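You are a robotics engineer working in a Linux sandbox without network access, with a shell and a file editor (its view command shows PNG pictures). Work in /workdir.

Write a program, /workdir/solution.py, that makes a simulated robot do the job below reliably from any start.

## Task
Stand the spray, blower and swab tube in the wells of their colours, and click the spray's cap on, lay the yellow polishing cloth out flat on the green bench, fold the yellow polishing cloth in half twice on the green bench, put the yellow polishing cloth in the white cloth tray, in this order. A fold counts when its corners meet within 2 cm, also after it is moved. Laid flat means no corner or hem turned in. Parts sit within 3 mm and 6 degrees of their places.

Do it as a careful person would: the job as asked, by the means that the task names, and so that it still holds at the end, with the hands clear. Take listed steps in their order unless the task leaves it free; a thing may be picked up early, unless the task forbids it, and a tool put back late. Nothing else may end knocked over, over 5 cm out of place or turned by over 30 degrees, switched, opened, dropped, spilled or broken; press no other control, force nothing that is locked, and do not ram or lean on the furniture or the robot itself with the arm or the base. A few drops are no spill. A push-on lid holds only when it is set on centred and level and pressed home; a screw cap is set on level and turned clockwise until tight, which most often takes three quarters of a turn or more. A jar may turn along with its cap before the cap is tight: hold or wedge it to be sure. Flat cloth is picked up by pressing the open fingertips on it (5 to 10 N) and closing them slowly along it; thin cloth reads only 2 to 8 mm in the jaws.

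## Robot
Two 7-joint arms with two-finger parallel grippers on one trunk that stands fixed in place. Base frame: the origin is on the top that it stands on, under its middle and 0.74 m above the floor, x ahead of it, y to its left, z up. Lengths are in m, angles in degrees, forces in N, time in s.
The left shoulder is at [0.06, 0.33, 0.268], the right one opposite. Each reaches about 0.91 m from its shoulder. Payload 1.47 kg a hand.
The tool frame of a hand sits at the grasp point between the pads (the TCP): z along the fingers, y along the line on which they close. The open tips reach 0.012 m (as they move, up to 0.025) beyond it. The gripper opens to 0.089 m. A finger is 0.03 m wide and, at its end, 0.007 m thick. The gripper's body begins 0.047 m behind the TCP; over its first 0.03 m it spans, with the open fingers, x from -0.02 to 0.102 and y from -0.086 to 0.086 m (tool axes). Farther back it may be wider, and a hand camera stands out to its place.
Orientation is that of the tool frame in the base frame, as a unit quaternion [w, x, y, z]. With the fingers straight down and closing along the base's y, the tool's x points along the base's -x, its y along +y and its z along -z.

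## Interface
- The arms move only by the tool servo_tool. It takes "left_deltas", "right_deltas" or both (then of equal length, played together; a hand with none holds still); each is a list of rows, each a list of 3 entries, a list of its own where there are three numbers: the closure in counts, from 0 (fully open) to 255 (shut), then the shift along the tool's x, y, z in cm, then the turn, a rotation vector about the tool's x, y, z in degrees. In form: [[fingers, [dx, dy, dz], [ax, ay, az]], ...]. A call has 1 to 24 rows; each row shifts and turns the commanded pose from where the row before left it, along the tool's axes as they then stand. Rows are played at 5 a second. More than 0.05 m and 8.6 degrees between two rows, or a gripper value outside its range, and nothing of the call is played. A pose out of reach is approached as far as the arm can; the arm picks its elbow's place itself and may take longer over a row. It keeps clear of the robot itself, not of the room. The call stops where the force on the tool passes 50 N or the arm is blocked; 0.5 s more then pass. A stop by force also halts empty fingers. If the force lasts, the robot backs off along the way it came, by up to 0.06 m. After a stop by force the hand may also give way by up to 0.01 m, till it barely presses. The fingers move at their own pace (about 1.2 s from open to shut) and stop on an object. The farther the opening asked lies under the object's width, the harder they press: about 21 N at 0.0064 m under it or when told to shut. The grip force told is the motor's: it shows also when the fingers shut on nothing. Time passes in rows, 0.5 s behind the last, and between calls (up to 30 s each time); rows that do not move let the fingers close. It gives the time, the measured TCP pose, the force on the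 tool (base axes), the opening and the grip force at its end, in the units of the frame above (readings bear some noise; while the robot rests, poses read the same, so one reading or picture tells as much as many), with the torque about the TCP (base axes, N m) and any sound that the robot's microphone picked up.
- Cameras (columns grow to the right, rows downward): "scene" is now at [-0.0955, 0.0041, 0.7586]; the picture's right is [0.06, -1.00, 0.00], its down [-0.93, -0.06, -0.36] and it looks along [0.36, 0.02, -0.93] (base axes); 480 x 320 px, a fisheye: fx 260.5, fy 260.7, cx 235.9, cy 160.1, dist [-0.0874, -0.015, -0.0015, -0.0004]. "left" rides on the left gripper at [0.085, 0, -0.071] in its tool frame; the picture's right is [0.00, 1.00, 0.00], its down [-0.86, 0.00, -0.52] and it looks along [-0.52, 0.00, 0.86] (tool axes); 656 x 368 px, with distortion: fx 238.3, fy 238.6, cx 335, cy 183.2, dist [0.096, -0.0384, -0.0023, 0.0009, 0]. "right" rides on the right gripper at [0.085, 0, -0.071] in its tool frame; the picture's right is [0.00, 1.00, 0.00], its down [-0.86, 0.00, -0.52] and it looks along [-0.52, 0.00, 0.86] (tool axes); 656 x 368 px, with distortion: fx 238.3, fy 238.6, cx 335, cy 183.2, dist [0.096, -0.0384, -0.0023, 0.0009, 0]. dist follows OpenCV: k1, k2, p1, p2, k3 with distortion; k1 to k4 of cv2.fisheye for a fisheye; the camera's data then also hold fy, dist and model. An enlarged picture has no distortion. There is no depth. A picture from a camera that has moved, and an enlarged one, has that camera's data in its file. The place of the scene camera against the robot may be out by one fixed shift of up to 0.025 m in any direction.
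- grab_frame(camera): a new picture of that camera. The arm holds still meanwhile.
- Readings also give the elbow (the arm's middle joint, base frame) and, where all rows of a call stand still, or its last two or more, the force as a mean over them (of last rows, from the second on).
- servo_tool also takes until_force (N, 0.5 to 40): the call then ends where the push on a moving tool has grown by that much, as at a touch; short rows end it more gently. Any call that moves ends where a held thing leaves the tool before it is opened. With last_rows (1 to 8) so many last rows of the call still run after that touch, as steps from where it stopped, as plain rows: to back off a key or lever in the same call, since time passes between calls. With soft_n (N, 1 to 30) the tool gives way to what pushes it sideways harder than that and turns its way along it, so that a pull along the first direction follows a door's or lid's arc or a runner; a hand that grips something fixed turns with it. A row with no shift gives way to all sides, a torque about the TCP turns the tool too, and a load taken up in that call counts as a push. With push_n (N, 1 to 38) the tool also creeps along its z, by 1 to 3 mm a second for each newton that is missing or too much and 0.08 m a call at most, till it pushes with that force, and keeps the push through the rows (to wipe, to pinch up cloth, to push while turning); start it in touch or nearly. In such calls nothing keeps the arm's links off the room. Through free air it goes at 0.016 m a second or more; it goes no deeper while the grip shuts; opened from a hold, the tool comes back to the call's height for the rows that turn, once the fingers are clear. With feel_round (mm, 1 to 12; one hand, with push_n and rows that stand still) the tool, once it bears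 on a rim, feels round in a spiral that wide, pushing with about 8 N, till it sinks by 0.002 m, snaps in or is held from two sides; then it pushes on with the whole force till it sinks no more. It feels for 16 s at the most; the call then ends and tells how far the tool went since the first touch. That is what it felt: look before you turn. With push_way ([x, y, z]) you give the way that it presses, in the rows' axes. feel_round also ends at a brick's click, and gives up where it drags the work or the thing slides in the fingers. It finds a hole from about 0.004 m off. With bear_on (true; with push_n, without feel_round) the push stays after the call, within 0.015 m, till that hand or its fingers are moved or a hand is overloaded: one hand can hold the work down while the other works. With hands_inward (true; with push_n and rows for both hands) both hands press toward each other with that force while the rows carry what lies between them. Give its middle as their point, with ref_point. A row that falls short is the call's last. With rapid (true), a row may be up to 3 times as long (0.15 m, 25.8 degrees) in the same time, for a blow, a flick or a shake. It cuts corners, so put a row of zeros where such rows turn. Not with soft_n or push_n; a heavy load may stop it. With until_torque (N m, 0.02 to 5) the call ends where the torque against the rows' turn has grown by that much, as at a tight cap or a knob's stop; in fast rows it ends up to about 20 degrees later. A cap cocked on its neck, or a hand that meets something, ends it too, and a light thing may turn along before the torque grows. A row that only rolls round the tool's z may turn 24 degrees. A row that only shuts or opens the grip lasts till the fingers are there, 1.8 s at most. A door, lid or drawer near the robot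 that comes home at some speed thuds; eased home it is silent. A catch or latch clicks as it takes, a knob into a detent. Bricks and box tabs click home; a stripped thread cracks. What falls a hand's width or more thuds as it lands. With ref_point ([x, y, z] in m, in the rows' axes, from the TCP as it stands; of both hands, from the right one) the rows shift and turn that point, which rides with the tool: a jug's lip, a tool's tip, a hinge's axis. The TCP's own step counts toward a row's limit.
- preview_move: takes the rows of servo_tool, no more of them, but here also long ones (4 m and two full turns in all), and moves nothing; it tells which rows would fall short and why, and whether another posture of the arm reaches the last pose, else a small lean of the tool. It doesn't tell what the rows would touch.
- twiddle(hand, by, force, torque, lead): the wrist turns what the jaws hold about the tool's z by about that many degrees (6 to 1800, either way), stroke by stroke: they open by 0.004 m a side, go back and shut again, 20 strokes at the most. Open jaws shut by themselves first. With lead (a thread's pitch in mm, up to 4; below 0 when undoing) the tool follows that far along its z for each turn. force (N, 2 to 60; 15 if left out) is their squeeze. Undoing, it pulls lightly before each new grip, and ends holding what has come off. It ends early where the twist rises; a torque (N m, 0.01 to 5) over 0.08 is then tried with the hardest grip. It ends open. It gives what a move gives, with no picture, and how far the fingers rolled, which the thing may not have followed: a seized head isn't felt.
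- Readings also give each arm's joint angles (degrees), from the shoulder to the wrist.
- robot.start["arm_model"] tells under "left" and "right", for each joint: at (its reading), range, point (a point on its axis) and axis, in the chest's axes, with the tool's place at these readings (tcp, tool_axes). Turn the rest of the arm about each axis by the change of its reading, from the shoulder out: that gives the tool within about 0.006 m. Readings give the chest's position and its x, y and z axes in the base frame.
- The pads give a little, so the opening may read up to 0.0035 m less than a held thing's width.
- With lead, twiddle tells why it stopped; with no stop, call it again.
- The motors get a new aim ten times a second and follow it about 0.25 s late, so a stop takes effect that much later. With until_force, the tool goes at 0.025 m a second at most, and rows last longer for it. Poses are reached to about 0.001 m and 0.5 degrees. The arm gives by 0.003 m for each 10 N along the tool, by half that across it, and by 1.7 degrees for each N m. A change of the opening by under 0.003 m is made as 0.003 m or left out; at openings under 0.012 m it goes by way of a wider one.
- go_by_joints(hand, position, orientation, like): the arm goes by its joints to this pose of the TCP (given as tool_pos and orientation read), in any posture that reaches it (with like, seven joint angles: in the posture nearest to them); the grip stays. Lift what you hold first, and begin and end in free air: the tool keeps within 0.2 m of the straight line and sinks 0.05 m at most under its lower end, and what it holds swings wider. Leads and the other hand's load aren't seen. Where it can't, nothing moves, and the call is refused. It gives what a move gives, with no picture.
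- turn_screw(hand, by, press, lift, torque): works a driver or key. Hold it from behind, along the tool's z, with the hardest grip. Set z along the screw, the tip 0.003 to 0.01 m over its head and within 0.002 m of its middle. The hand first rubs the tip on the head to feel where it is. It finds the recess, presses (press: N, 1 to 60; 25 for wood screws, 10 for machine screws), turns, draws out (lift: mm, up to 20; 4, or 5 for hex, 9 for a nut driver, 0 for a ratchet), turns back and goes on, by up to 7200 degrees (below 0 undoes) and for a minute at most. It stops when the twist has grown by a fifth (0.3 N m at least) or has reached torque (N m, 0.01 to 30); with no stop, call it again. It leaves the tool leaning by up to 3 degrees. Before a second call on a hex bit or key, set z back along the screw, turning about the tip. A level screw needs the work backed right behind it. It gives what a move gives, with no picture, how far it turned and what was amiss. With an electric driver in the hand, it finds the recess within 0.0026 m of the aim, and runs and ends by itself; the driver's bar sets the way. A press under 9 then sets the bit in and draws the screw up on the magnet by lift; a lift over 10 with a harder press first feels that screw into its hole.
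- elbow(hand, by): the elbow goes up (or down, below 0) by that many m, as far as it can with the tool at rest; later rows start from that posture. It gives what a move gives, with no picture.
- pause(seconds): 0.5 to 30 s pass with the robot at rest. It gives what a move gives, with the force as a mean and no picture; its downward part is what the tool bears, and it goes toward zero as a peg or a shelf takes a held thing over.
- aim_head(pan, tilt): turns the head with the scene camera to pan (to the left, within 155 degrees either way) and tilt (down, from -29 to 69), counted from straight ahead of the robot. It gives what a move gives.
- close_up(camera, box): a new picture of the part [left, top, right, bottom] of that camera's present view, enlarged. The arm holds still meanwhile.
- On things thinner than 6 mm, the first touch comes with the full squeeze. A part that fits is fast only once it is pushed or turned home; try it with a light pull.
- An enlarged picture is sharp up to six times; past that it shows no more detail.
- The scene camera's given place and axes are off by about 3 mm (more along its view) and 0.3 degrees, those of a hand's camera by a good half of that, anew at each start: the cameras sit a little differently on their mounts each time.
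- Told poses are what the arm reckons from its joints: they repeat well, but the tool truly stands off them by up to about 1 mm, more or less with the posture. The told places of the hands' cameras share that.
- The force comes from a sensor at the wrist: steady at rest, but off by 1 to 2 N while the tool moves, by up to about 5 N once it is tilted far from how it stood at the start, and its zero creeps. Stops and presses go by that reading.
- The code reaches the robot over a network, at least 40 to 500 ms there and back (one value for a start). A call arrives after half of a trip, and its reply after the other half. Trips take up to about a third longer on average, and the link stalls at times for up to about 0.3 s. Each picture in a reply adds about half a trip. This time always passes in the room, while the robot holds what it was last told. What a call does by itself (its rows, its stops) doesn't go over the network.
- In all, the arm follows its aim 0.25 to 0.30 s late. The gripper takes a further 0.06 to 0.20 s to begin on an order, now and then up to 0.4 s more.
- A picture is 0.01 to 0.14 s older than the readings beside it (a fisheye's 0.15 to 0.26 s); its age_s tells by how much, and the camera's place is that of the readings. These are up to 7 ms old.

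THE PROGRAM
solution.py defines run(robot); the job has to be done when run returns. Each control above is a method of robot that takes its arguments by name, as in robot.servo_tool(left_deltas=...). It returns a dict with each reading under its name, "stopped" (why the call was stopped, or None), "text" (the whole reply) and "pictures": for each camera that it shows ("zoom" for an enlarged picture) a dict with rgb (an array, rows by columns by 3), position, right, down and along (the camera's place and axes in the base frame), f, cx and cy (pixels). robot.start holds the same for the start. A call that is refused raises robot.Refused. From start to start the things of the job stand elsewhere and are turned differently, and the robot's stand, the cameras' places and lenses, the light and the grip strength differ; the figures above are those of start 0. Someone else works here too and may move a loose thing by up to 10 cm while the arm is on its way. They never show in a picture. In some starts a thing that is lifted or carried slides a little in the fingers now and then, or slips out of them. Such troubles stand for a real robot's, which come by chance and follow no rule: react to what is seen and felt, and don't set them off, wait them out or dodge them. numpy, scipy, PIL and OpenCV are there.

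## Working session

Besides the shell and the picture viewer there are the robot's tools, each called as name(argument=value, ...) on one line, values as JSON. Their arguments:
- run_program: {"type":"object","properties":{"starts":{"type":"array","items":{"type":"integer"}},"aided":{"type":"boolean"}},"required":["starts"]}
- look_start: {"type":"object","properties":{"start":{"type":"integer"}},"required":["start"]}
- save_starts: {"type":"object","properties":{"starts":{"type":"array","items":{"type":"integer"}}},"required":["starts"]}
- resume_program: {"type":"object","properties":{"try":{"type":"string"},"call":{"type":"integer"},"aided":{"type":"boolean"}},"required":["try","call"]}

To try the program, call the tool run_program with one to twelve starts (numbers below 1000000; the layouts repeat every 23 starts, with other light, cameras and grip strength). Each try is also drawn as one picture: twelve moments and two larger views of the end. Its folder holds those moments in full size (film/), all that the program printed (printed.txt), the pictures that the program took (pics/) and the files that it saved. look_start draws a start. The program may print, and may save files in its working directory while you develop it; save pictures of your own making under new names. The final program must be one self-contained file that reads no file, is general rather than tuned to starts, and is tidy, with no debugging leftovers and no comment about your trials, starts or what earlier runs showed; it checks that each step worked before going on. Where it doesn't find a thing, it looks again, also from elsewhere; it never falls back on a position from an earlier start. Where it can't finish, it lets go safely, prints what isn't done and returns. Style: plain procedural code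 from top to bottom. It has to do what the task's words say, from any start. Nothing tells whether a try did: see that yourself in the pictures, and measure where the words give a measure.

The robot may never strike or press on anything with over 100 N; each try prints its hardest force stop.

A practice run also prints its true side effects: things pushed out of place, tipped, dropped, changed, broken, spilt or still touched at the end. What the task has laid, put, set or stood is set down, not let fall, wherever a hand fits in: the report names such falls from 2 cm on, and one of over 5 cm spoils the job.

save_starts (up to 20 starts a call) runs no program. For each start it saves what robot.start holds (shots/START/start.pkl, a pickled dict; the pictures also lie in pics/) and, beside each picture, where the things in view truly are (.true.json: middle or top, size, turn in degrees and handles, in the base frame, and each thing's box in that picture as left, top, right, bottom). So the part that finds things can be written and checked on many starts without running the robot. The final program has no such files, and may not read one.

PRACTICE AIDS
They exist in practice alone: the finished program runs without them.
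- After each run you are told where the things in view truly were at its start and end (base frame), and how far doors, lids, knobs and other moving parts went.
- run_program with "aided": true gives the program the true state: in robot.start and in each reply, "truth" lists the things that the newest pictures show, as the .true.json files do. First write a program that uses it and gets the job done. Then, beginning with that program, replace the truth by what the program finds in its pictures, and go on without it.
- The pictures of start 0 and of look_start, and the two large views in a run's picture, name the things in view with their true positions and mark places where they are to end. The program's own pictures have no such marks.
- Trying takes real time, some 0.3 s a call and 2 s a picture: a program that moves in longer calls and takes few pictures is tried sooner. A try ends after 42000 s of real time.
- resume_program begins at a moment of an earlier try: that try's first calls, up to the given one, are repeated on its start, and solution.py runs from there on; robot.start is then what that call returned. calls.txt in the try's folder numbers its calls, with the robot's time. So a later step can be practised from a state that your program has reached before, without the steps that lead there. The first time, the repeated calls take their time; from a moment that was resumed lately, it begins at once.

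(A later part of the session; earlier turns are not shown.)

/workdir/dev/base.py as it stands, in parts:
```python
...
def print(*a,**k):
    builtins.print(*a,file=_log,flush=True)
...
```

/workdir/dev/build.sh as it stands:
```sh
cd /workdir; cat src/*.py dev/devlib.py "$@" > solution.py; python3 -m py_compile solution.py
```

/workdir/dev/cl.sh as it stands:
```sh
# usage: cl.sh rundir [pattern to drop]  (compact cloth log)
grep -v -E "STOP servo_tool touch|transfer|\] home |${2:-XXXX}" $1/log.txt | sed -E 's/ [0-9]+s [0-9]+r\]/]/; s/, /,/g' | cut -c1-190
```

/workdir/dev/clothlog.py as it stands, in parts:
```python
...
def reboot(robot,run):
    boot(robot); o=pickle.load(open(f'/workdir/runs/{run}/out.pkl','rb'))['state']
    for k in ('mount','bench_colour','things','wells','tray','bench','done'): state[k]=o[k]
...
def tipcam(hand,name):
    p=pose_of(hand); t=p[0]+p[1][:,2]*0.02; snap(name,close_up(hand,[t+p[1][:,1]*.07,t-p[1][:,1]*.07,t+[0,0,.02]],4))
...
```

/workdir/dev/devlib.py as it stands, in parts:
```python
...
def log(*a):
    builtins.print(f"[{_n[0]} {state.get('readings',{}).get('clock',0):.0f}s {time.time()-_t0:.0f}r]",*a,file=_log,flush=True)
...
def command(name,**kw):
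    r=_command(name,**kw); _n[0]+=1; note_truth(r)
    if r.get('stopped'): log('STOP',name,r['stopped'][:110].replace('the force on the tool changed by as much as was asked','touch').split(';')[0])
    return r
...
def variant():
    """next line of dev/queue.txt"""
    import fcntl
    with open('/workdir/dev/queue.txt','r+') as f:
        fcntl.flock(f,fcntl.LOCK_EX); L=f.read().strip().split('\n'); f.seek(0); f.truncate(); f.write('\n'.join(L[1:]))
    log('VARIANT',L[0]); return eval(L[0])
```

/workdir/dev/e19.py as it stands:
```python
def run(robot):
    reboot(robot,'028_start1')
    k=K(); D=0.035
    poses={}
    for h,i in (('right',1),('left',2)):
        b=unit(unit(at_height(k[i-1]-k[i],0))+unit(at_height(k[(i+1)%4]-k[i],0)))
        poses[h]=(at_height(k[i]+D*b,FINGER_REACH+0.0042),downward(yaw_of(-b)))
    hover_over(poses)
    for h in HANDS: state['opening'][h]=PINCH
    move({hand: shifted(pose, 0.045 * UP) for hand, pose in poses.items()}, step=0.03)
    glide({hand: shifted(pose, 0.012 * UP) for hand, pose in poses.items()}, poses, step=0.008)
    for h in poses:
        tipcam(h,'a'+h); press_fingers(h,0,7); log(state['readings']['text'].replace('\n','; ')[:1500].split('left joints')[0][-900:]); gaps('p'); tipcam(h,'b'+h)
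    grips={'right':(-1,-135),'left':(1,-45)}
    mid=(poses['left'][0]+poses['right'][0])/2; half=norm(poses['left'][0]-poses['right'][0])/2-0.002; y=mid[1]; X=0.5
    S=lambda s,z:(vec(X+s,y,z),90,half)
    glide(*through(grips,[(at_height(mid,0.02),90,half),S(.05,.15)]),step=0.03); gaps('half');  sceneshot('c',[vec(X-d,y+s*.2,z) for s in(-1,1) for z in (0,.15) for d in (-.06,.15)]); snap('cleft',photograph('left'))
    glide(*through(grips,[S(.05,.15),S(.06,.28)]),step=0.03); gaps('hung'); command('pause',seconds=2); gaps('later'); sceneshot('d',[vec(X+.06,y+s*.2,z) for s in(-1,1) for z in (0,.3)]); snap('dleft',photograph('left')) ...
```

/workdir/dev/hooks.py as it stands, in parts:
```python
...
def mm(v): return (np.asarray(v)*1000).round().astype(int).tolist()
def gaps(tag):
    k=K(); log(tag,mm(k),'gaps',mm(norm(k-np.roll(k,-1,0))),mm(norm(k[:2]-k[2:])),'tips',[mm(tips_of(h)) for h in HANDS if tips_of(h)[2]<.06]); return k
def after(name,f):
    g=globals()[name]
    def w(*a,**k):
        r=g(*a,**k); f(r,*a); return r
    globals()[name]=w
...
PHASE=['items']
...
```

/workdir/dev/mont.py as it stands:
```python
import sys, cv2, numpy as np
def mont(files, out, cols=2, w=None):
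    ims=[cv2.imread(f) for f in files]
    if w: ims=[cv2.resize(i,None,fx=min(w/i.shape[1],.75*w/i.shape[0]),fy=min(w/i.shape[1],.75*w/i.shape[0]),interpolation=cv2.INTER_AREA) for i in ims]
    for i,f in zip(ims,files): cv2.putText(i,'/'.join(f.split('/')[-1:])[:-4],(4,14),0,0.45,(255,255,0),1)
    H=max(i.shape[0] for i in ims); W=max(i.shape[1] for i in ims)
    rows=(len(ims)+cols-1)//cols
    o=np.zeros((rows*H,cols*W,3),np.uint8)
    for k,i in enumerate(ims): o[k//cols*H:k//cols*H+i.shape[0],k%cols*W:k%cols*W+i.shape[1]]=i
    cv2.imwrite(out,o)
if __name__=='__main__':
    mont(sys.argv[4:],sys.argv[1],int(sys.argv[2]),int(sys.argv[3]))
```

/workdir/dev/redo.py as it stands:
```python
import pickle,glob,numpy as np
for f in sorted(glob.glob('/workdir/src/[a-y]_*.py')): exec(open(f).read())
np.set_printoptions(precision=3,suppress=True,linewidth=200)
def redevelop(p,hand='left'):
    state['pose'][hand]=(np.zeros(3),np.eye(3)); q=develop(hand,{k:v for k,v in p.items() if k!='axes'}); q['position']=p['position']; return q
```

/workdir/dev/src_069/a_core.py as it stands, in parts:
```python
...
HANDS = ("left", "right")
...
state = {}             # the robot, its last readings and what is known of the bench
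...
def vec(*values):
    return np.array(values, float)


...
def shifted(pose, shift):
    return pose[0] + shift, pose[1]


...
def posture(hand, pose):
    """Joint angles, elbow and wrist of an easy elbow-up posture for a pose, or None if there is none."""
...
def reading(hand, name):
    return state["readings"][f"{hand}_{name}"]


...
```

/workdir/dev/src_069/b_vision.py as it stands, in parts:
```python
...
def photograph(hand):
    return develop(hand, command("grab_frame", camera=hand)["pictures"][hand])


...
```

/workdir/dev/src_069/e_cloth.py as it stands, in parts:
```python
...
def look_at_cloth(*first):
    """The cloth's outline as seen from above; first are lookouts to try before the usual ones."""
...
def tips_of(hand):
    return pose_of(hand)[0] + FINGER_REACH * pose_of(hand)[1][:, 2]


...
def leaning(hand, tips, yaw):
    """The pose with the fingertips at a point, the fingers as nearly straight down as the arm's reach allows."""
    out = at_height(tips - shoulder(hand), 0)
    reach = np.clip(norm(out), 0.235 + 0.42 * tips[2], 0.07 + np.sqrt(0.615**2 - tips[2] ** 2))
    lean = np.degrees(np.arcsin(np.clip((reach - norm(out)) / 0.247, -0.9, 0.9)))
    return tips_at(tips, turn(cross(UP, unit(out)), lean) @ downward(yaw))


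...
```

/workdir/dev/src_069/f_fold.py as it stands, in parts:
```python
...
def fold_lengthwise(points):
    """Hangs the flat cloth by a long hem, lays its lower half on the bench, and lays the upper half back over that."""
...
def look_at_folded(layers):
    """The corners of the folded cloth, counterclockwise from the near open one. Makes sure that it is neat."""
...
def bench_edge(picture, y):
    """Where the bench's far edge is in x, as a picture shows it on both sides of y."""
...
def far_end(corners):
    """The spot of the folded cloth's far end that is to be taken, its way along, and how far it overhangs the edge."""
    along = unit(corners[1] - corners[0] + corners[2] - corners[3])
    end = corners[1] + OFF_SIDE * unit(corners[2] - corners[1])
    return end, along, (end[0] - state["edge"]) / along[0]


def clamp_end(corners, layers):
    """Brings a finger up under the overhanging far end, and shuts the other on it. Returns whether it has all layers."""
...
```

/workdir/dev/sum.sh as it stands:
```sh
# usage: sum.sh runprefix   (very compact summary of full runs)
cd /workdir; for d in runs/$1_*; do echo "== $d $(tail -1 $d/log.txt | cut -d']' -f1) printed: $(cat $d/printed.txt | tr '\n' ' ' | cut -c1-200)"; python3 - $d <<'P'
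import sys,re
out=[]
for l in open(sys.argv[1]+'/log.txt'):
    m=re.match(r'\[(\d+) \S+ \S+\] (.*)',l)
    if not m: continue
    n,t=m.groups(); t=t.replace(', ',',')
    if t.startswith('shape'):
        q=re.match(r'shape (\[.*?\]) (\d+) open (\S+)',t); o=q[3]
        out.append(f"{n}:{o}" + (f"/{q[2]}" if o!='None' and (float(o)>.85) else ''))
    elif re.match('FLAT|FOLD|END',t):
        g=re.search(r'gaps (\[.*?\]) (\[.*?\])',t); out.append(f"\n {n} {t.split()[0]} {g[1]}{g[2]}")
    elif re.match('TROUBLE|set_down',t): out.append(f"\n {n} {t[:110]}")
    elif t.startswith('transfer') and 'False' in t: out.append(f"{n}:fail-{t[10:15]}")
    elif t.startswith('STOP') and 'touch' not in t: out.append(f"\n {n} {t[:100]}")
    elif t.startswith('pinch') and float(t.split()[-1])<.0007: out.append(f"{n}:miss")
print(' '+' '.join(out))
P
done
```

run_program(starts=[0,1,3,5,6,7,8,10], aided=true)

```text
start 0: the program ran to its end; ended at 732 s after 380 calls; force stops 0; side effects: none; picture: runs/069_start0/film.png
truly, at the start (base frame, m): cleaner spray middle [0.187, -0.299, 0.055], turned -18.0 degrees; dust blower middle [0.369, -0.332, 0.063], turned -144.0 degrees; swab tube middle [0.44, -0.323, 0.045], turned -63.0 degrees; spray cap middle [0.25, -0.308, 0.015], turned 83.0 degrees; yellow polishing cloth middle [0.266, 0.229, 0.017], its own corners [[0.305, 0.191, 0.001], [0.375, 0.208, 0.018], [0.203, 0.335, 0.002], [0.173, 0.137, 0.001]], 25% lying open; green bench top [0.21, 0.05, 0.0], turned 90.0 degrees; white cloth tray top [0.43, -0.17, 0.004], turned 90.0 degrees; white cloth tray middle [0.43, -0.17, 0.013], turned 90.0 degrees
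truly, at the end (base frame, m): cleaner spray middle [0.241, -0.2, 0.06], turned -19.0 degrees; dust blower middle [0.241, -0.137, 0.068], turned -144.0 degrees; swab tube middle [0.24, -0.076, 0.05], turned -33.0 degrees; spray cap middle [0.241, -0.2, 0.106], turned 83.0 degrees; yellow polishing cloth middle [0.435, -0.172, 0.009], its own corners [[0.527, -0.235, 0.019], [0.516, -0.233, 0.015], [0.525, -0.236, 0.025], [0.523, -0.238, 0.023]], 26% lying open; green bench top [0.21, 0.05, 0.0], turned 90.0 degrees; white cloth tray top [0.43, -0.17, 0.004], turned 90.0 degrees; red test lead middle [0.258, 0.66, 0.003]; red plug middle [0.131, 0.634, 0.006], turned 90.0 degrees; red plug middle [0.131, 0.686, 0.006], turned 90.0 degrees; yellow test lead middle [0.258, 0.776, 0.003]; yellow plug middle [0.134, 0.75, 0.006], turned 90.0 degrees; white cloth tray middle [0.43, -0.17, 0.013], turned 90.0 degrees; yellow plug middle [0.134, 0.802, 0.006], turned 90.0 degrees

start 1: the program ran to its end; ended at 642 s after 315 calls; force stops 0; side effects: none; picture: runs/069_start1/film.png
truly, at the start (base frame, m): cleaner spray middle [0.275, -0.362, 0.055], turned 29.0 degrees; dust blower middle [0.118, -0.224, 0.063], turned -90.0 degrees; swab tube middle [0.587, -0.326, 0.045], turned -157.0 degrees; spray cap middle [0.51, -0.358, 0.015], turned -42.0 degrees; yellow polishing cloth middle [0.262, 0.199, 0.02], its own corners [[0.325, 0.157, 0.001], [0.372, 0.218, 0.014], [0.195, 0.275, 0.001], [0.24, 0.071, 0.003]], 23% lying open; green bench top [0.21, 0.05, 0.0], turned 90.0 degrees; white cloth tray top [0.43, -0.17, 0.004], turned 90.0 degrees; white cloth tray middle [0.43, -0.17, 0.013], turned 90.0 degrees
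truly, at the end (base frame, m): cleaner spray middle [0.24, -0.2, 0.06], turned 25.0 degrees; dust blower middle [0.24, -0.136, 0.068], turned -90.0 degrees; swab tube middle [0.24, -0.076, 0.05], turned -127.0 degrees; spray cap middle [0.24, -0.2, 0.106], turned -37.0 degrees; yellow polishing cloth middle [0.433, -0.173, 0.008], its own corners [[0.519, -0.241, 0.006], [0.516, -0.239, 0.005], [0.523, -0.247, 0.011], [0.523, -0.245, 0.006]], 26% lying open; green bench top [0.21, 0.05, 0.0], turned 90.0 degrees; white cloth tray top [0.43, -0.17, 0.004], turned 90.0 degrees; red test lead middle [0.258, 0.66, 0.003]; red plug middle [0.131, 0.634, 0.006], turned 90.0 degrees; red plug middle [0.131, 0.686, 0.006], turned 90.0 degrees; yellow test lead middle [0.258, 0.776, 0.003]; yellow plug middle [0.134, 0.75, 0.006], turned 90.0 degrees; white cloth tray middle [0.43, -0.17, 0.013], turned 90.0 degrees; yellow plug middle [0.134, 0.802, 0.006], turned 90.0 degrees

start 3: the program ran to its end; ended at 605 s after 312 calls; force stops 0; side effects: none; picture: runs/069_start3/film.png
truly, at the start (base frame, m): cleaner spray middle [0.374, -0.37, 0.055], turned 68.0 degrees; dust blower middle [0.547, -0.373, 0.063], turned 29.0 degrees; swab tube middle [0.453, -0.38, 0.045], turned 74.0 degrees; spray cap middle [0.191, -0.333, 0.015], turned 112.0 degrees; yellow polishing cloth middle [0.308, 0.209, 0.018], its own corners [[0.354, 0.169, 0.001], [0.425, 0.195, 0.016], [0.244, 0.293, 0.001], [0.226, 0.107, 0.001]], 25% lying open; green bench top [0.21, 0.0, 0.0], turned 90.0 degrees; white cloth tray top [0.43, -0.22, 0.004], turned 90.0 degrees; white cloth tray middle [0.43, -0.22, 0.013], turned 90.0 degrees
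truly, at the end (base frame, m): cleaner spray middle [0.241, -0.25, 0.06], turned 68.0 degrees; dust blower middle [0.24, -0.186, 0.068], turned 29.0 degrees; swab tube middle [0.24, -0.126, 0.05], turned 104.0 degrees; spray cap middle [0.241, -0.25, 0.106], turned 128.0 degrees; yellow polishing cloth middle [0.438, -0.223, 0.008], its own corners [[0.527, -0.293, 0.016], [0.524, -0.295, 0.015], [0.532, -0.288, 0.006], [0.525, -0.29, 0.005]], 25% lying open; green bench top [0.21, 0.0, 0.0], turned 90.0 degrees; white cloth tray top [0.43, -0.22, 0.004], turned 90.0 degrees; red test lead middle [0.258, 0.61, 0.003]; red plug middle [0.131, 0.584, 0.006], turned 90.0 degrees; yellow test lead middle [0.258, 0.726, 0.003]; red plug middle [0.131, 0.636, 0.006], turned 90.0 degrees; yellow plug middle [0.134, 0.7, 0.006], turned 90.0 degrees; white cloth tray middle [0.43, -0.22, 0.013], turned 90.0 degrees; yellow plug middle [0.134, 0.752, 0.006], turned 90.0 degrees

start 5: the program ran to its end; ended at 756 s after 371 calls; force stops 0; side effects: none; picture: runs/069_start5/film.png
truly, at the start (base frame, m): cleaner spray middle [0.353, -0.315, 0.055], turned 83.0 degrees; dust blower middle [0.189, -0.307, 0.063], turned 161.0 degrees; swab tube middle [0.276, -0.327, 0.045], turned -108.0 degrees; spray cap middle [0.097, -0.135, 0.015], turned -118.0 degrees; yellow polishing cloth middle [0.328, 0.218, 0.021], its own corners [[0.364, 0.17, 0.001], [0.43, 0.197, 0.02], [0.275, 0.28, 0.003], [0.276, 0.119, 0.001]], 22% lying open; green bench top [0.21, 0.05, 0.0], turned 90.0 degrees; white cloth tray top [0.43, -0.17, 0.004], turned 90.0 degrees; white cloth tray middle [0.43, -0.17, 0.013], turned 90.0 degrees
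truly, at the end (base frame, m): cleaner spray middle [0.24, -0.2, 0.06], turned 83.0 degrees; dust blower middle [0.241, -0.136, 0.068], turned 161.0 degrees; swab tube middle [0.24, -0.074, 0.05], turned -48.0 degrees; spray cap middle [0.24, -0.2, 0.106], turned -118.0 degrees; yellow polishing cloth middle [0.433, -0.171, 0.008], its own corners [[0.525, -0.243, 0.006], [0.524, -0.24, 0.013], [0.517, -0.241, 0.005], [0.525, -0.236, 0.006]], 27% lying open; green bench top [0.21, 0.05, 0.0], turned 90.0 degrees; white cloth tray top [0.43, -0.17, 0.004], turned 90.0 degrees; red test lead middle [0.258, 0.66, 0.003]; red plug middle [0.131, 0.634, 0.006], turned 90.0 degrees; red plug middle [0.131, 0.686, 0.006], turned 90.0 degrees; yellow test lead middle [0.258, 0.776, 0.003]; yellow plug middle [0.134, 0.75, 0.006], turned 90.0 degrees; white cloth tray middle [0.43, -0.17, 0.013], turned 90.0 degrees; yellow plug middle [0.134, 0.802, 0.006], turned 90.0 degrees

start 6: the program ran to its end; ended at 546 s after 230 calls; force stops 0; side effects: none; picture: runs/069_start6/film.png
truly, at the start (base frame, m): dust blower middle [0.415, -0.375, 0.063], turned 36.0 degrees; swab tube middle [0.543, -0.376, 0.045], turned 139.0 degrees; spray cap middle [0.154, -0.214, 0.015], turned -44.0 degrees; yellow polishing cloth middle [0.298, 0.138, 0.019], its own corners [[0.346, 0.118, 0.001], [0.392, 0.181, 0.006], [0.191, 0.151, 0.003], [0.254, 0.013, 0.001]], 25% lying open; green bench top [0.21, 0.0, 0.0], turned 90.0 degrees; white cloth tray top [0.43, -0.22, 0.004], turned 90.0 degrees; white cloth tray middle [0.43, -0.22, 0.013], turned 90.0 degrees
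truly, at the end (base frame, m): cleaner spray middle [0.241, -0.25, 0.06], turned 163.0 degrees; dust blower middle [0.473, -0.359, 0.022], turned 108.0 degrees; swab tube middle [0.543, -0.376, 0.045], turned 139.0 degrees; spray cap middle [0.241, -0.25, 0.106], turned -45.0 degrees; yellow polishing cloth middle [0.44, -0.224, 0.008], its own corners [[0.53, -0.296, 0.008], [0.527, -0.291, 0.014], [0.528, -0.293, 0.005], [0.533, -0.29, 0.007]], 25% lying open; green bench top [0.21, 0.0, 0.0], turned 90.0 degrees; white cloth tray top [0.43, -0.22, 0.004], turned 90.0 degrees; red test lead middle [0.258, 0.61, 0.003]; red plug middle [0.131, 0.584, 0.006], turned 90.0 degrees; yellow test lead middle [0.258, 0.726, 0.003]; red plug middle [0.131, 0.636, 0.006], turned 90.0 degrees; yellow plug middle [0.134, 0.7, 0.006], turned 90.0 degrees; white cloth tray middle [0.43, -0.22, 0.013], turned 90.0 degrees; yellow plug middle [0.134, 0.752, 0.006], turned 90.0 degrees
Not done: putting the blower in its place, as there is no room to grip the blower.
Not done: putting the swab tube in its place, as there is no room to grip the swab tube.

start 7: the program ran to its end; ended at 922 s after 403 calls; force stops 0; side effects: none; picture: runs/069_start7/film.png
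truly, at the start (base frame, m): cleaner spray middle [0.221, -0.389, 0.055], turned -165.0 degrees; dust blower middle [0.318, -0.434, 0.063], turned 100.0 degrees; swab tube middle [0.41, -0.426, 0.045], turned -177.0 degrees; spray cap middle [0.473, -0.419, 0.015], turned -123.0 degrees; yellow polishing cloth middle [0.186, 0.088, 0.017], its own corners [[0.227, 0.046, 0.001], [0.296, 0.068, 0.018], [0.121, 0.181, 0.002], [0.093, -0.009, 0.001]], 26% lying open; green bench top [0.16, -0.05, 0.0], turned 90.0 degrees; white cloth tray top [0.38, -0.27, 0.004], turned 90.0 degrees; white cloth tray middle [0.38, -0.27, 0.013], turned 90.0 degrees
truly, at the end (base frame, m): cleaner spray middle [0.19, -0.3, 0.06], turned -163.0 degrees; dust blower middle [0.19, -0.236, 0.068], turned 100.0 degrees; swab tube middle [0.19, -0.174, 0.05], turned -132.0 degrees; spray cap middle [0.19, -0.3, 0.106], turned -68.0 degrees; yellow polishing cloth middle [0.388, -0.274, 0.008], its own corners [[0.476, -0.347, 0.018], [0.482, -0.343, 0.009], [0.478, -0.342, 0.007], [0.478, -0.339, 0.005]], 26% lying open; green bench top [0.16, -0.05, 0.0], turned 90.0 degrees; white cloth tray top [0.38, -0.27, 0.004], turned 90.0 degrees; red test lead middle [0.208, 0.56, 0.003]; yellow test lead middle [0.208, 0.676, 0.003]; white cloth tray middle [0.38, -0.27, 0.013], turned 90.0 degrees; red plug middle [0.081, 0.534, 0.006], turned 90.0 degrees; red plug middle [0.081, 0.586, 0.006], turned 90.0 degrees; yellow plug middle [0.084, 0.65, 0.006], turned 90.0 degrees; yellow plug middle [0.084, 0.702, 0.006], turned 90.0 degrees

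start 8: the program ran to its end; ended at 666 s after 328 calls; force stops 0; side effects: none; picture: runs/069_start8/film.png
truly, at the start (base frame, m): cleaner spray middle [0.206, -0.312, 0.055], turned 63.0 degrees; dust blower middle [0.328, -0.324, 0.063], turned -52.0 degrees; swab tube middle [0.465, -0.325, 0.045], turned -62.0 degrees; spray cap middle [0.138, -0.251, 0.015], turned 120.0 degrees; yellow polishing cloth middle [0.368, 0.213, 0.02], its own corners [[0.439, 0.17, 0.001], [0.473, 0.241, 0.009], [0.273, 0.253, 0.001], [0.362, 0.115, 0.001]], 23% lying open; green bench top [0.21, 0.05, 0.0], turned 90.0 degrees; white cloth tray top [0.43, -0.17, 0.004], turned 90.0 degrees; white cloth tray middle [0.43, -0.17, 0.013], turned 90.0 degrees
truly, at the end (base frame, m): cleaner spray middle [0.241, -0.199, 0.06], turned 63.0 degrees; dust blower middle [0.24, -0.135, 0.068], turned -52.0 degrees; swab tube middle [0.241, -0.074, 0.05], turned -32.0 degrees; spray cap middle [0.241, -0.199, 0.106], turned 120.0 degrees; yellow polishing cloth middle [0.436, -0.17, 0.008], its own corners [[0.522, -0.239, 0.017], [0.523, -0.242, 0.014], [0.525, -0.241, 0.013], [0.522, -0.239, 0.005]], 26% lying open; green bench top [0.21, 0.05, 0.0], turned 90.0 degrees; white cloth tray top [0.43, -0.17, 0.004], turned 90.0 degrees; red test lead middle [0.258, 0.66, 0.003]; red plug middle [0.131, 0.634, 0.006], turned 90.0 degrees; red plug middle [0.131, 0.686, 0.006], turned 90.0 degrees; yellow test lead middle [0.258, 0.776, 0.003]; yellow plug middle [0.134, 0.75, 0.006], turned 90.0 degrees; white cloth tray middle [0.43, -0.17, 0.013], turned 90.0 degrees; yellow plug middle [0.134, 0.802, 0.006], turned 90.0 degrees

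start 10: the program ran to its end; ended at 1544 s after 759 calls; force stops 0; side effects: none; picture: runs/069_start10/film.png
truly, at the start (base frame, m): cleaner spray middle [0.314, -0.363, 0.055], turned -36.0 degrees; dust blower middle [0.551, -0.38, 0.063], turned -41.0 degrees; swab tube middle [0.482, -0.378, 0.045], turned -113.0 degrees; spray cap middle [0.38, -0.385, 0.015], turned -95.0 degrees; yellow polishing cloth middle [0.341, 0.171, 0.017], its own corners [[0.399, 0.141, 0.001], [0.453, 0.197, 0.004], [0.281, 0.252, 0.001], [0.294, 0.036, 0.002]], 26% lying open; green bench top [0.21, 0.0, 0.0], turned 90.0 degrees; white cloth tray top [0.43, -0.22, 0.004], turned 90.0 degrees; white cloth tray middle [0.43, -0.22, 0.013], turned 90.0 degrees
truly, at the end (base frame, m): cleaner spray middle [0.241, -0.25, 0.06], turned -36.0 degrees; dust blower middle [0.241, -0.186, 0.068], turned -41.0 degrees; swab tube middle [0.241, -0.126, 0.05], turned -83.0 degrees; spray cap middle [0.241, -0.25, 0.106], turned -95.0 degrees; yellow polishing cloth middle [0.467, 0.118, 0.011], its own corners [[0.459, 0.046, 0.026], [0.419, 0.145, 0.011], [0.523, 0.115, 0.001], [0.581, 0.034, 0.004]], 29% lying open; green bench top [0.21, 0.0, 0.0], turned 90.0 degrees; white cloth tray top [0.43, -0.22, 0.004], turned 90.0 degrees; red test lead middle [0.258, 0.61, 0.003]; red plug middle [0.131, 0.584, 0.006], turned 90.0 degrees; yellow test lead middle [0.258, 0.726, 0.003]; red plug middle [0.131, 0.636, 0.006], turned 90.0 degrees; yellow plug middle [0.134, 0.7, 0.006], turned 90.0 degrees; white cloth tray middle [0.43, -0.22, 0.013], turned 90.0 degrees; yellow plug middle [0.134, 0.752, 0.006], turned 90.0 degrees
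Not done: folding and stowing the cloth, as the strip's lower half did not lie well.
```

```bash
cd /workdir && sh dev/sum.sh 069
```

```text
== runs/069_start0 [378 728s 1648r printed: 
 95:0.25 112:0.3 120:miss 131:miss 137:miss 
 137 set_down ({'left': (-1,0),'right': (1,180)},) the fingers missed the cloth 149:0.32 
 157 set_down ({'left': (-1,180)},) the cloth slipped from the fingers 165:0.32 193:0.39 220:0.94/12 247:0.94/9 274:1.0/3 
 275 FLAT [290,376,290,373][476,472] 
 305 STOP servo_tool stopped in row 5 (left hand): the arm was blocked (upper arm on something outside) 
 310 FOLD1 [27,357,5,370][373,354] 315:0.51 326:0.51 
 340 FOLD2 [12,14,5,5][4,10] 350:0.25 361:0.26 
 373 END [12,14,3,6][6,12] 378:0.26
== runs/069_start1 [313 638s 1437r printed: 
 88:0.23 105:0.45 132:0.57 159:0.95/12 186:0.94/19 213:0.99/8 
 214 FLAT [291,373,288,365][473,465] 
 245 FOLD1 [9,367,1,367][366,368] 250:0.51 261:0.52 
 275 FOLD2 [2,8,5,1][6,3] 285:0.26 296:0.28 
 308 END [4,12,5,6][9,9] 313:0.26
== runs/069_start10 [757 1541s 3778r printed: Not done: folding and stowing the cloth, as the strip's lower half did not lie well. 
 91:0.26 108:0.28 126:0.28 153:0.46 180:0.91/44 207:0.97/5 
 208 FLAT [289,373,287,373][471,471] 
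 239 FOLD1 [7,372,12,355][366,361] 244:0.5 255:0.51 
 269 FOLD2 [184,186,139,25][119,205] 279:0.29 290:0.29 
 290 TROUBLE the cloth's corners do not meet 293:0.29 311:0.39 338:0.37 355:0.38 382:0.53 409:0.96/11 437:0.94/18 464:0.99/3 
 465 FLAT [292,372,288,373][472,472] 
 496 FOLD1 [5,361,8,368][364,365] 501:0.51 512:0.51 
 526 FOLD2 [5,12,5,5][9,9] 536:0.26 547:0.26 
 559 END [116,129,6,57][62,127] 564:0.24 
 564 TROUBLE the cloth's corners do not meet 569:0.24 587:0.24 605:0.24 622:0.27 640:0.41 667:0.64 694:0.98/6 
 695 FLAT [289,367,288,372][474,464] 
 726 FOLD1 [10,365,10,363][368,360] 731:0.51 742:0.51 
 752 set_down (['left'],) the strip's lower half did not lie well 
 757 TROUBLE the strip's lower half did not lie well
== runs/069_start3 [310 602s 1336r printed: 
 89:0.25 107:0.49 120:miss 
 126 set_down ({'right': (-1,0),'left': (1,0)},) the cloth slipped from the fingers 138:0.25 156:0.47 183:0.88/12 210:1.0/5 
 211 FLAT [292,373,291,371][474,471] 
 242 FOLD1 [3,368,10,367][369,366] 247:0.51 258:0.51 
 272 FOLD2 [6,11,6,13][13,9] 282:0.26 293:0.26 
 305 END [4,14,7,12][12,11] 310:0.25
== runs/069_start5 [369 752s 1753r printed: 
 88:0.22 106:0.4 133:0.51 160:0.53 187:0.92/18 214:0.97/16 242:0.99/18 269:0.99/6 
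 270 FLAT [294,371,290,374][477,469] 
 301 FOLD1 [7,365,5,370][367,368] 306:0.51 317:0.51 
 331 FOLD2 [6,11,8,7][5,8] 341:0.26 352:0.26 
 364 END [8,11,9,7][8,8] 369:0.27
== runs/069_start6 [228 542s 1122r printed: Not done: putting the blower in its place, as there is no room to grip the blower. Not done: putting the swab tube in its place, as there is no room to grip the swab tube. 
 
 37 STOP servo_tool stopped in row 5 (right hand): the held thing left the tool 37:fail-blowe 
 41 TROUBLE there is no room to grip the blower 
 41 TROUBLE there is no room to grip the swab tube 66:fail-blowe 70:fail-blowe 74:fail-blowe 78:fail-blowe 
 78 TROUBLE there is no room to grip the blower 
 78 TROUBLE there is no room to grip the swab tube 84:0.25 102:0.56 129:1.0/3 
 130 FLAT [291,374,293,372][476,472] 
 161 FOLD1 [9,366,5,371][367,370] 166:0.51 177:0.51 
 191 FOLD2 [8,10,5,5][3,8] 201:0.26 212:0.27 
 224 END [8,9,6,7][5,9] 228:0.25
== runs/069_start7 [401 916s 2114r printed: 
 94:0.26 112:0.29 139:0.41 157:0.49 175:0.48 193:0.45 220:0.49 247:0.47 275:0.91/12 302:0.97/5 
 303 FLAT [283,370,293,366][471,464] 
 334 FOLD1 [17,366,15,348][350,364] 339:0.51 350:0.51 
 364 FOLD2 [10,6,4,12][9,7] 374:0.27 385:0.26 
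 397 END [12,5,4,15][12,7] 401:0.26
== runs/069_start8 [326 661s 1540r printed: 
 87:0.23 104:0.4 131:0.41 158:0.39 185:0.65 212:0.99/5 
 213 FLAT [290,374,290,370][472,471] 
 243 STOP servo_tool stopped in row 5 (left hand): the arm was blocked (upper arm on something outside) 
 248 FOLD1 [17,375,9,361][368,368] 253:0.51 264:0.51 274:0.51 
 288 FOLD2 [4,4,6,11][7,8] 298:0.25 309:0.26 
 321 END [4,2,9,12][5,10] 326:0.26
```

```bash
cd /workdir
sh dev/cl.sh runs/069_start0 | sed -n '/^\[275/,/^\[315/p'; sed -n 296,312p runs/069_start0/calls.txt | cut -c1-200;  sh dev/cl.sh runs/069_start8 | sed -n '/^\[213/,/^\[253/p'; sed -n 236,250p runs/069_start8/calls.txt | cut -c1-200
```

```text
[275] FLAT [[569,411,7],[279,407,1],[283,31,1],[573,38,2]] gaps [290,376,290,373] [476,472] tips []
[275] == fold1
[279] corner [-3,3] truth-found [[0,-2,1]]
[284] pinch left 0.0027
[286] corner [-2,2] truth-found [[1,0,1]]
[291] pinch right 0.0027
[296] corner [-4,5] truth-found [[1,3,1]]
[297] corner [-2,6] truth-found [[-1,1,3]]
[299] held [[214,55,2],[223,81,2],[588,81,2],[585,57,2]] gaps [28,365,24,371] [375,363] tips [[251,97,5],[550,98,5]]
[305] STOP servo_tool stopped in row 5 (left hand): the arm was blocked (upper arm on something outside)
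[310] FOLD1 [[216,43,1],[232,65,4],[589,52,5],[586,49,3]] gaps [27,357,5,370] [373,354] tips []
[315] shape [142,374,148,380] 5 open 0.51 [[206,186],[212,44],[586,47],[586,194]]
296 573.0 s grab_frame
297 573.1 s grab_frame
298 575.6 s servo_tool
299 575.7 s grab_frame
300 579.2 s servo_tool
301 582.6 s servo_tool
302 584.4 s servo_tool
303 585.7 s servo_tool
304 587.5 s servo_tool
305 590.4 s servo_tool
306 592.5 s servo_tool
307 593.4 s servo_tool
308 595.0 s servo_tool
309 597.5 s servo_tool
310 597.6 s grab_frame
311 600.5 s go_by_joints
312 603.0 s go_by_joints
[213] FLAT [[289,25,1],[579,25,1],[577,399,8],[287,395,1]] gaps [290,374,290,370] [472,471] tips []
[213] == fold1
[217] corner [0,-1] truth-found [[0,-1,1]]
[222] pinch left 0.0029
[224] corner [-3,2] truth-found [[-2,0,1]]
[229] pinch right 0.0036
[234] corner [-15,5] truth-found [[2,1,1]]
[235] corner [-6,-3] truth-found [[-2,1,3]]
[237] held [[572,80,13],[578,45,3],[206,55,1],[211,81,3]] gaps [37,372,27,361] [367,369] tips [[246,96,5],[539,91,5]]
[243] STOP servo_tool stopped in row 5 (left hand): the arm was blocked (upper arm on something outside)
[248] FOLD1 [[573,53,10],[580,39,4],[205,39,1],[212,44,5]] gaps [17,375,9,361] [368,368] tips []
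[253] shape [374,143,380,147] 6 open 0.51 [[207,41],[581,38],[581,181],[201,188]]
236 479.9 s servo_tool
237 480.1 s grab_frame
238 483.8 s servo_tool
239 487.3 s servo_tool
240 489.1 s servo_tool
241 490.4 s servo_tool
242 492.9 s servo_tool
243 495.7 s servo_tool
244 497.8 s servo_tool
245 498.8 s servo_tool
246 500.5 s servo_tool
247 503.8 s servo_tool
248 504.0 s grab_frame
249 507.1 s go_by_joints
250 509.6 s go_by_joints
```

```bash
cd /workdir && sh dev/cl.sh runs/069_start10 | sed -n '/^\[239/,/^\[290/p;/^\[496/,/^\[564/p;/^\[726/,$p' | cut -c1-170
```

```text
[239] FOLD1 [[584,54,3],[590,51,1],[218,53,1],[229,53,6]] gaps [7,372,12,355] [366,361] tips []
[244] shape [143,372,147,377] 6 open 0.5 [[214,197],[218,54],[590,50],[591,197]]
[244] == fold2
[251] slid 40 [[618,51,1],[624,49,-2],[249,72,1],[260,71,5]] gaps [7,376,12,359] [370,365] tips [[566,186,40]]
[255] shape [375,147,377,144] 5 open 0.51 [[248,71],[622,47],[631,194],[255,214]]
[260] clamp True 0.0029
[261] clamped [[630,63,-16],[631,55,-19],[268,73,1],[279,72,5]] gaps [9,364,12,352] [363,353] tips [[615,112,5]]
[265] corner [-9,-16] truth-found [[-4,1,4]]
[269] FOLD2 [[585,52,3],[437,161,11],[619,162,-28],[594,29,4]] gaps [184,186,139,25] [119,205] tips [[602,96,51]]
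[279] shape [186,166,180,172] 19 open 0.29 [[410,29],[595,41],[622,205],[442,198]]
[279] == stow
[286] slid 24 [[611,47,2],[460,161,9],[627,169,-37],[618,27,1]] gaps [189,173,147,21] [129,207] tips [[599,132,43]]
[290] shape [188,180,168,168] 20 open 0.29 [[431,37],[619,29],[638,208],[470,200]]
[496] FOLD1 [[218,46,1],[221,50,3],[582,57,13],[586,54,7]] gaps [5,361,8,368] [364,365] tips []
[501] shape [144,369,147,383] 7 open 0.51 [[206,190],[217,47],[586,53],[589,200]]
[501] == fold2
[508] slid 42 [[249,67,1],[253,71,3],[616,52,11],[619,51,5]] gaps [6,364,7,370] [367,367] tips [[564,187,40]]
[512] shape [371,146,381,144] 4 open 0.51 [[249,66],[620,49],[631,195],[250,210]]
[517] clamp True 0.0036
[518] clamped [[254,69,1],[258,72,3],[614,51,18],[621,51,12]] gaps [5,357,9,368] [361,364] tips [[614,114,5]]
[522] corner [4,5] truth-found [[-4,2,2],[-1,4,3]]
[526] FOLD2 [[612,57,5],[609,55,2],[611,56,14],[610,58,10]] gaps [5,12,5,5] [9,9] tips [[615,120,50]]
[536] shape [149,189,145,185] 3 open 0.26 [[429,203],[425,54],[614,54],[614,199]]
[536] == stow
[543] slid 16 [[628,57,-4],[625,55,-4],[628,56,11],[627,58,7]] gaps [4,15,5,11] [15,12] tips [[583,127,42]]
[547] shape [149,188,145,187] 3 open 0.26 [[444,202],[442,54],[630,54],[631,199]]
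[552] clamp True 0.0132
[553] clamped [[639,62,16],[634,61,12],[637,59,23],[635,60,19]] gaps [6,12,5,5] [8,7] tips [[615,120,6]]
[559] END [[520,-229,5],[407,-256,6],[531,-289,13],[531,-285,9]] gaps [116,129,6,57] [62,127] tips [[510,-227,46]]
[564] shape [123,216,139,179] 16 open 0.24 [[332,-168],[320,-291],[536,-292],[510,-155]]
[726] FOLD1 [[585,54,7],[582,44,7],[217,41,4],[222,49,6]] gaps [10,365,10,363] [368,360] tips []
[731] shape [145,367,147,383] 5 open 0.51 [[204,186],[217,42],[584,46],[587,193]]
[731] == fold2
[738] slid 45 [[622,51,7],[618,42,5],[250,64,4],[256,72,5]] gaps [10,369,10,367] [372,363] tips [[562,181,41]]
[742] shape [372,146,382,144] 6 open 0.51 [[250,63],[621,43],[633,189],[252,207]]
[747] clamp True 0.0089
[748] clamped [[632,51,19],[625,46,16],[260,64,4],[268,71,5]] gaps [9,366,11,365] [373,358] tips [[615,108,5]]
[752] corner [-8,-24] truth-found [[-3,1,4]]
[752] set_down (['left'],) the strip's lower half did not lie well
[757] TROUBLE the strip's lower half did not lie well
```

```bash
cd /workdir/runs/069_start10 && grep -n -E "^(25[5-9]|26[0-9]|54[7-9]|55[0-9]|74[2-9]|75[0-2]) " calls.txt | awk -F: '{printf "%s; ",$2}'; ls pics | grep png | awk -F_ '($1>310&&$1<345)||($1>660&&$1<720)||($1>900)' | tr '\n' ' '; python3 - <<'E'
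import json,glob
E
ls pics | grep -c png; ls -la views.png; python3 -c "
import cv2;print(cv2.imread('views.png').shape)"
```

```text
255 477.4 s close_up; 256 480.3 s go_by_joints; 257 481.9 s servo_tool; 258 483.6 s servo_tool; 259 486.6 s servo_tool; 260 489.8 s servo_tool; 261 489.9 s grab_frame; 262 495.4 s servo_tool; 263 500.8 s servo_tool; 264 504.8 s servo_tool; 265 504.9 s grab_frame; 266 506.8 s servo_tool; 267 510.2 s servo_tool; 268 511.8 s servo_tool; 269 511.9 s grab_frame; 547 1091.0 s close_up; 548 1093.9 s go_by_joints; 549 1096.3 s servo_tool; 550 1098.0 s servo_tool; 551 1102.0 s servo_tool; 552 1105.2 s servo_tool; 553 1105.3 s grab_frame; 554 1110.8 s servo_tool; 555 1116.2 s servo_tool; 556 1117.6 s servo_tool; 557 1121.5 s servo_tool; 558 1123.1 s servo_tool; 559 1123.2 s grab_frame; 742 1501.7 s close_up; 743 1505.0 s go_by_joints; 744 1507.4 s servo_tool; 745 1509.8 s servo_tool; 746 1512.6 s servo_tool; 747 1515.8 s servo_tool; 748 1515.9 s grab_frame; 749 1521.5 s servo_tool; 750 1526.9 s servo_tool; 751 1530.9 s servo_tool; 752 1531.0 s grab_frame; 313_right.png 317_left.png 318_zoom.png 319_left.png 326_scene.png 329_left.png 330_zoom.png 332_left.png 333_zoom.png 673_left.png 674_zoom.png 691_left.png 692_zoom.png 719_left.png 134
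-rw-r--r-- 1 agent agent 2830354 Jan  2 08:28 views.png
(2100, 2000, 3)
```

```bash
cd /workdir/runs/069_start10 && ls pics | grep png | tr '\n' ' ' | cut -c1-2200
```

```text
000_left.png 000_right.png 000_scene.png 004_right.png 005_zoom.png 006_right.png 009_right.png 011_right.png 012_zoom.png 016_right.png 018_right.png 019_zoom.png 031_zoom.png 037_right.png 040_right.png 041_zoom.png 054_zoom.png 060_right.png 062_right.png 063_zoom.png 076_zoom.png 082_right.png 084_right.png 085_zoom.png 093_zoom.png 101_zoom.png 107_left.png 108_zoom.png 109_left.png 110_zoom.png 130_left.png 131_zoom.png 152_left.png 153_zoom.png 183_left.png 184_zoom.png 214_left.png 215_zoom.png 244_left.png 245_zoom.png 246_scene.png 250_left.png 257_right.png 268_left.png 269_right.png 271_scene.png 278_scene.png 282_left.png 283_zoom.png 284_left.png 290_scene.png 293_left.png 294_zoom.png 300_scene.png 304_left.png 308_scene.png 313_right.png 317_left.png 318_zoom.png 319_left.png 326_scene.png 329_left.png 330_zoom.png 332_left.png 333_zoom.png 351_left.png 352_zoom.png 380_left.png 381_zoom.png 398_left.png 399_zoom.png 427_left.png 428_zoom.png 455_left.png 456_zoom.png 485_left.png 486_zoom.png 513_left.png 514_zoom.png 515_scene.png 519_left.png 526_right.png 536_left.png 537_right.png 539_scene.png 546_scene.png 550_left.png 551_zoom.png 552_left.png 558_scene.png 561_left.png 562_zoom.png 568_scene.png 572_left.png 576_scene.png 581_right.png 585_left.png 586_zoom.png 587_left.png 593_scene.png 596_left.png 597_zoom.png 603_scene.png 609_scene.png 614_right.png 618_left.png 619_zoom.png 636_left.png 637_zoom.png 655_left.png 656_zoom.png 673_left.png 674_zoom.png 691_left.png 692_zoom.png 719_left.png 720_zoom.png 747_left.png 748_zoom.png 749_scene.png 753_left.png 760_right.png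 770_left.png 771_right.png 773_scene.png 780_scene.png 784_left.png 785_zoom.png 786_left.png 792_scene.png 795_left.png 796_zoom.png 802_scene.png 806_left.png 
```

```bash
cd /workdir/runs/069_start10 && python3 ../../dev/mont.py /tmp/m.png 3 600 pics/294_zoom.png pics/304_left.png pics/318_zoom.png pics/597_zoom.png pics/619_zoom.png pics/806_left.png pics/562_zoom.png pics/572_left.png pics/796_zoom.png
```

```text
(no output)
```

View /tmp/m.png

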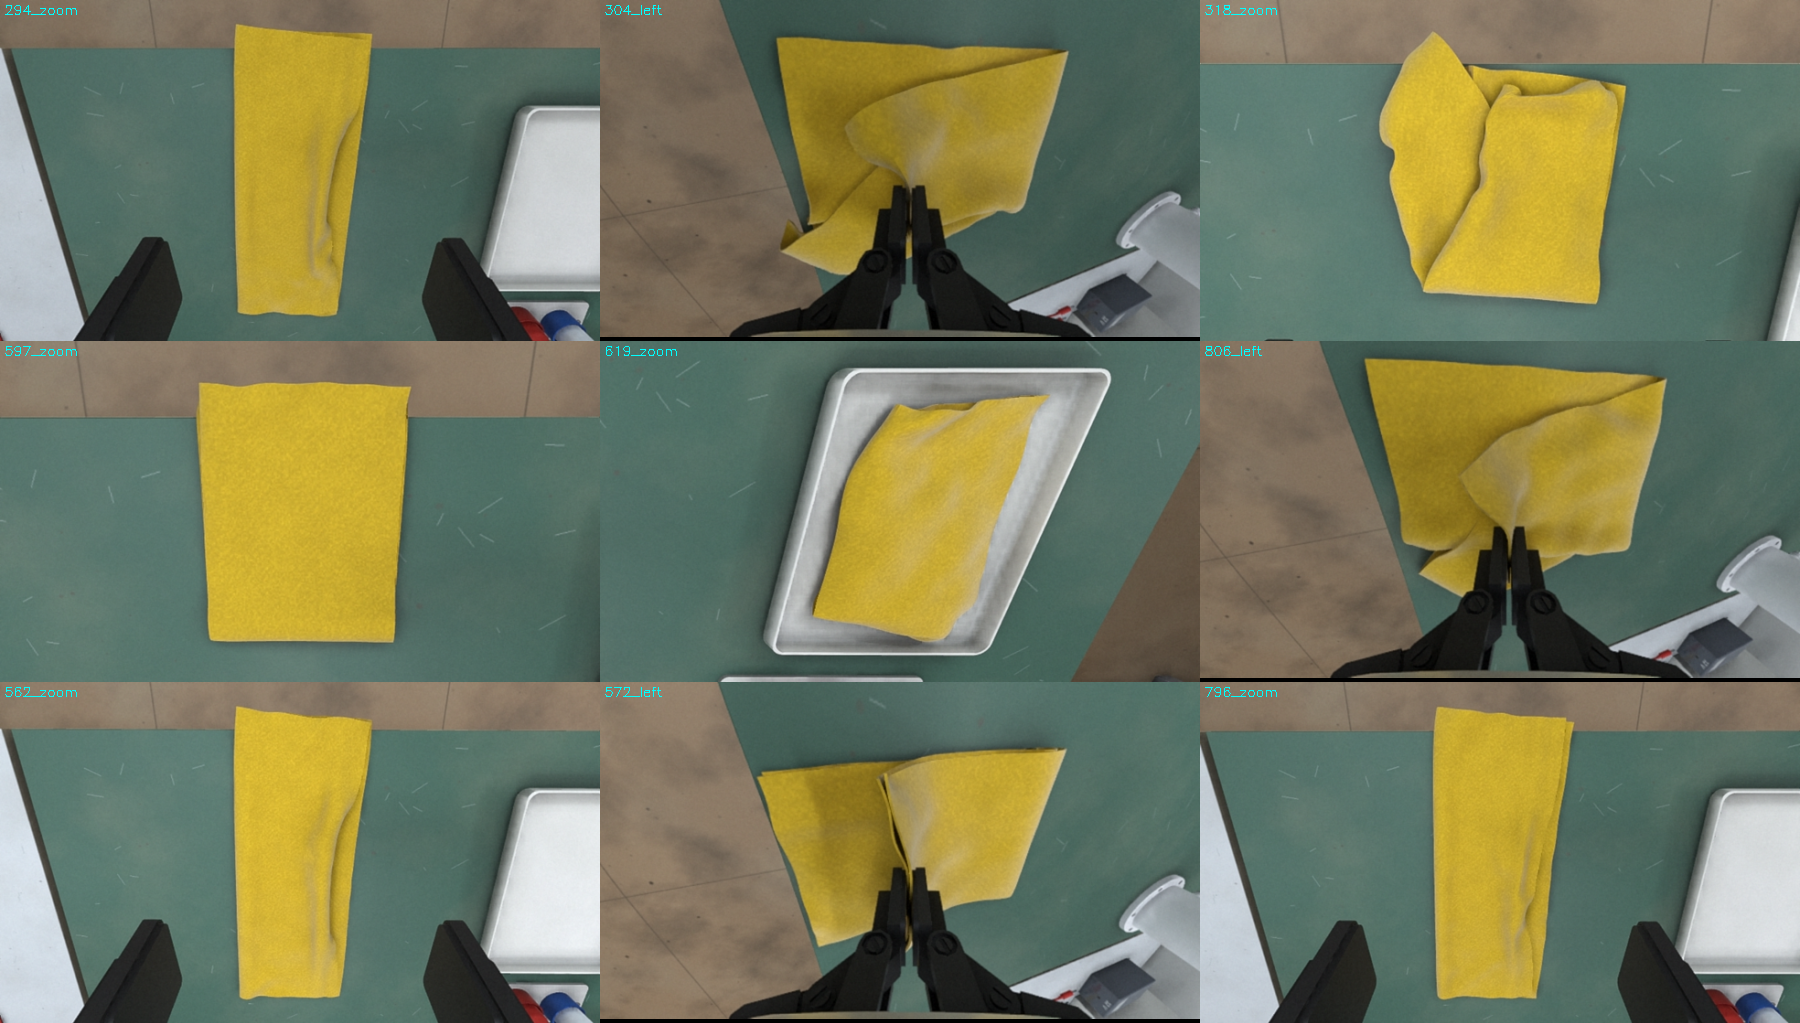

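```bash
cd /workdir && cat > /tmp/p.py <<'E'
exec(open('/workdir/dev/redo.py').read())
for y in (.097,.065):
  for yaw in (0,180):
    p=leaning('left',vec(.251+.027,y,.21),yaw)
    for d in (0,-.045):
        q=shifted(p,vec(d,0,0)); r=posture('left',q); print(y,yaw,d,q[0],q[1][:,2],r and (r[0],r[1]))
E
python3 /tmp/p.py; grep -h -E "pinch|clamp " runs/069_start10/log.txt | awk '{printf "%s ",$NF}'; echo; for s in 0 1 3 5 6 7 8; do grep -h -E "clamp " runs/069_start$s/log.txt | awk '{printf "%s ",$NF}'; done
```

```text
0.097 0 0 [0.278 0.097 0.235] [-0.011  0.012 -1.   ] (array([ 46.905, -29.227,   0.   , 142.872,  -0.   ,  67.31 ,  46.905]), array([-0.006,  0.401,  0.549]))
0.097 0 -0.045 [0.233 0.097 0.235] [-0.011  0.012 -1.   ] (array([ 53.307, -35.704,   0.   , 147.237,   0.108,  69.417,  53.282]), array([-0.017,  0.433,  0.537]))
0.097 180 0 [0.278 0.097 0.235] [-0.011  0.012 -1.   ] (array([  46.905,  -29.227,    0.   ,  142.872,   -0.   ,   67.31 , -133.095]), array([-0.006,  0.401,  0.549]))
0.097 180 -0.045 [0.233 0.097 0.235] [-0.011  0.012 -1.   ] (array([  53.307,  -35.704,    0.   ,  147.237,    0.108,   69.417, -126.718]), array([-0.017,  0.433,  0.537]))
0.065 0 0 [0.278 0.065 0.234] [ 0.  0. -1.] (array([ 50.558, -24.971,   0.   , 139.937,  -0.   ,  65.035,  50.558]), array([0.012, 0.389, 0.556]))
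0.065 0 -0.045 [0.233 0.065 0.234] [ 0.  0. -1.] (array([ 56.862, -30.735,   0.   , 144.186,  -0.   ,  66.549,  56.862]), array([0.003, 0.418, 0.547]))
0.065 180 0 [0.278 0.065 0.234] [ 0.  0. -1.] (array([  50.558,  -24.971,    0.   ,  139.937,   -0.   ,   65.035, -129.442]), array([0.012, 0.389, 0.556]))
0.065 180 -0.045 [0.233 0.065 0.234] [ 0.  0. -1.] (array([  56.862,  -30.735,    0.   ,  144.186,   -0.   ,   66.549, -123.138]), array([0.003, 0.418, 0.547]))
0.0032 0.004 0.0032 0.0036 0.0036 0.0029 0.0029 0.0029 0.0029 0.0029 0.0029 0.0029 0.0036 0.0032 0.0032 0.0029 0.0019 0.0029 0.0029 0.0032 0.0029 0.0024 0.0032 0.0029 0.0029 0.0036 0.0132 0.0067 0.0065 0.0076 0.0043 0.0032 0.0029 0.0029 0.0029 0.0029 0.0029 0.0089 
0.0036 0.0061 0.0024 0.0141 0.0032 0.0058 0.0023 0.0068 0.0029 0.0061 0.0027 0.0057 0.0044 0.006 
```

```bash
cd /workdir && python3 - <<'E'
s=open('dev/devlib.py').read()
s=s.replace("    if r.get('stopped'): log(","    for h in HANDS:\n        if h+'_elbow' in r and name not in('grab_frame','close_up') and r[h+'_elbow'][0]<-0.06: log('ELBOW',h,r[h+'_elbow'],r[h+'_joint angles'],r[h+'_tool_pos'])\n    if r.get('stopped'): log(")
open('dev/devlib.py','w').write(s)
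E
cat > dev/e37.py <<'E'
def fw(tag): log(tag,'w',reading('left','width'),'ff',reading('left','finger_force'),'F',reading('left','wrist_force'))
def run(robot):
    v=variant()
    if v=='fold1':
        reboot(robot,'069_start8'); PHASE[0]='fold1'
        after('play',lambda *a:log('J',reading('left','joint angles'),reading('left','elbow'),mm(tips_of('left'))))
        fold_lengthwise(look_at_cloth()); return
    reboot(robot,'069_start10'); PHASE[0]='fold2'
    corners=look_at_folded(2); state["edge"]=bench_edge(photograph("left"), corners[1][1]); log('edge',state['edge'],far_end(corners)[2])
    after('play',lambda *a:(fw('play'),gaps('k')))
    clamp_end(corners,2)
    for k in range(3): command('pause',seconds=.5); fw('pause')
    tipcam('left','clamp')
E
sh dev/build.sh dev/clothlog.py dev/hooks.py dev/e37.py; printf "'fold1'\n'clamp'\n" > dev/queue.txt
```

```text
(no output)
```

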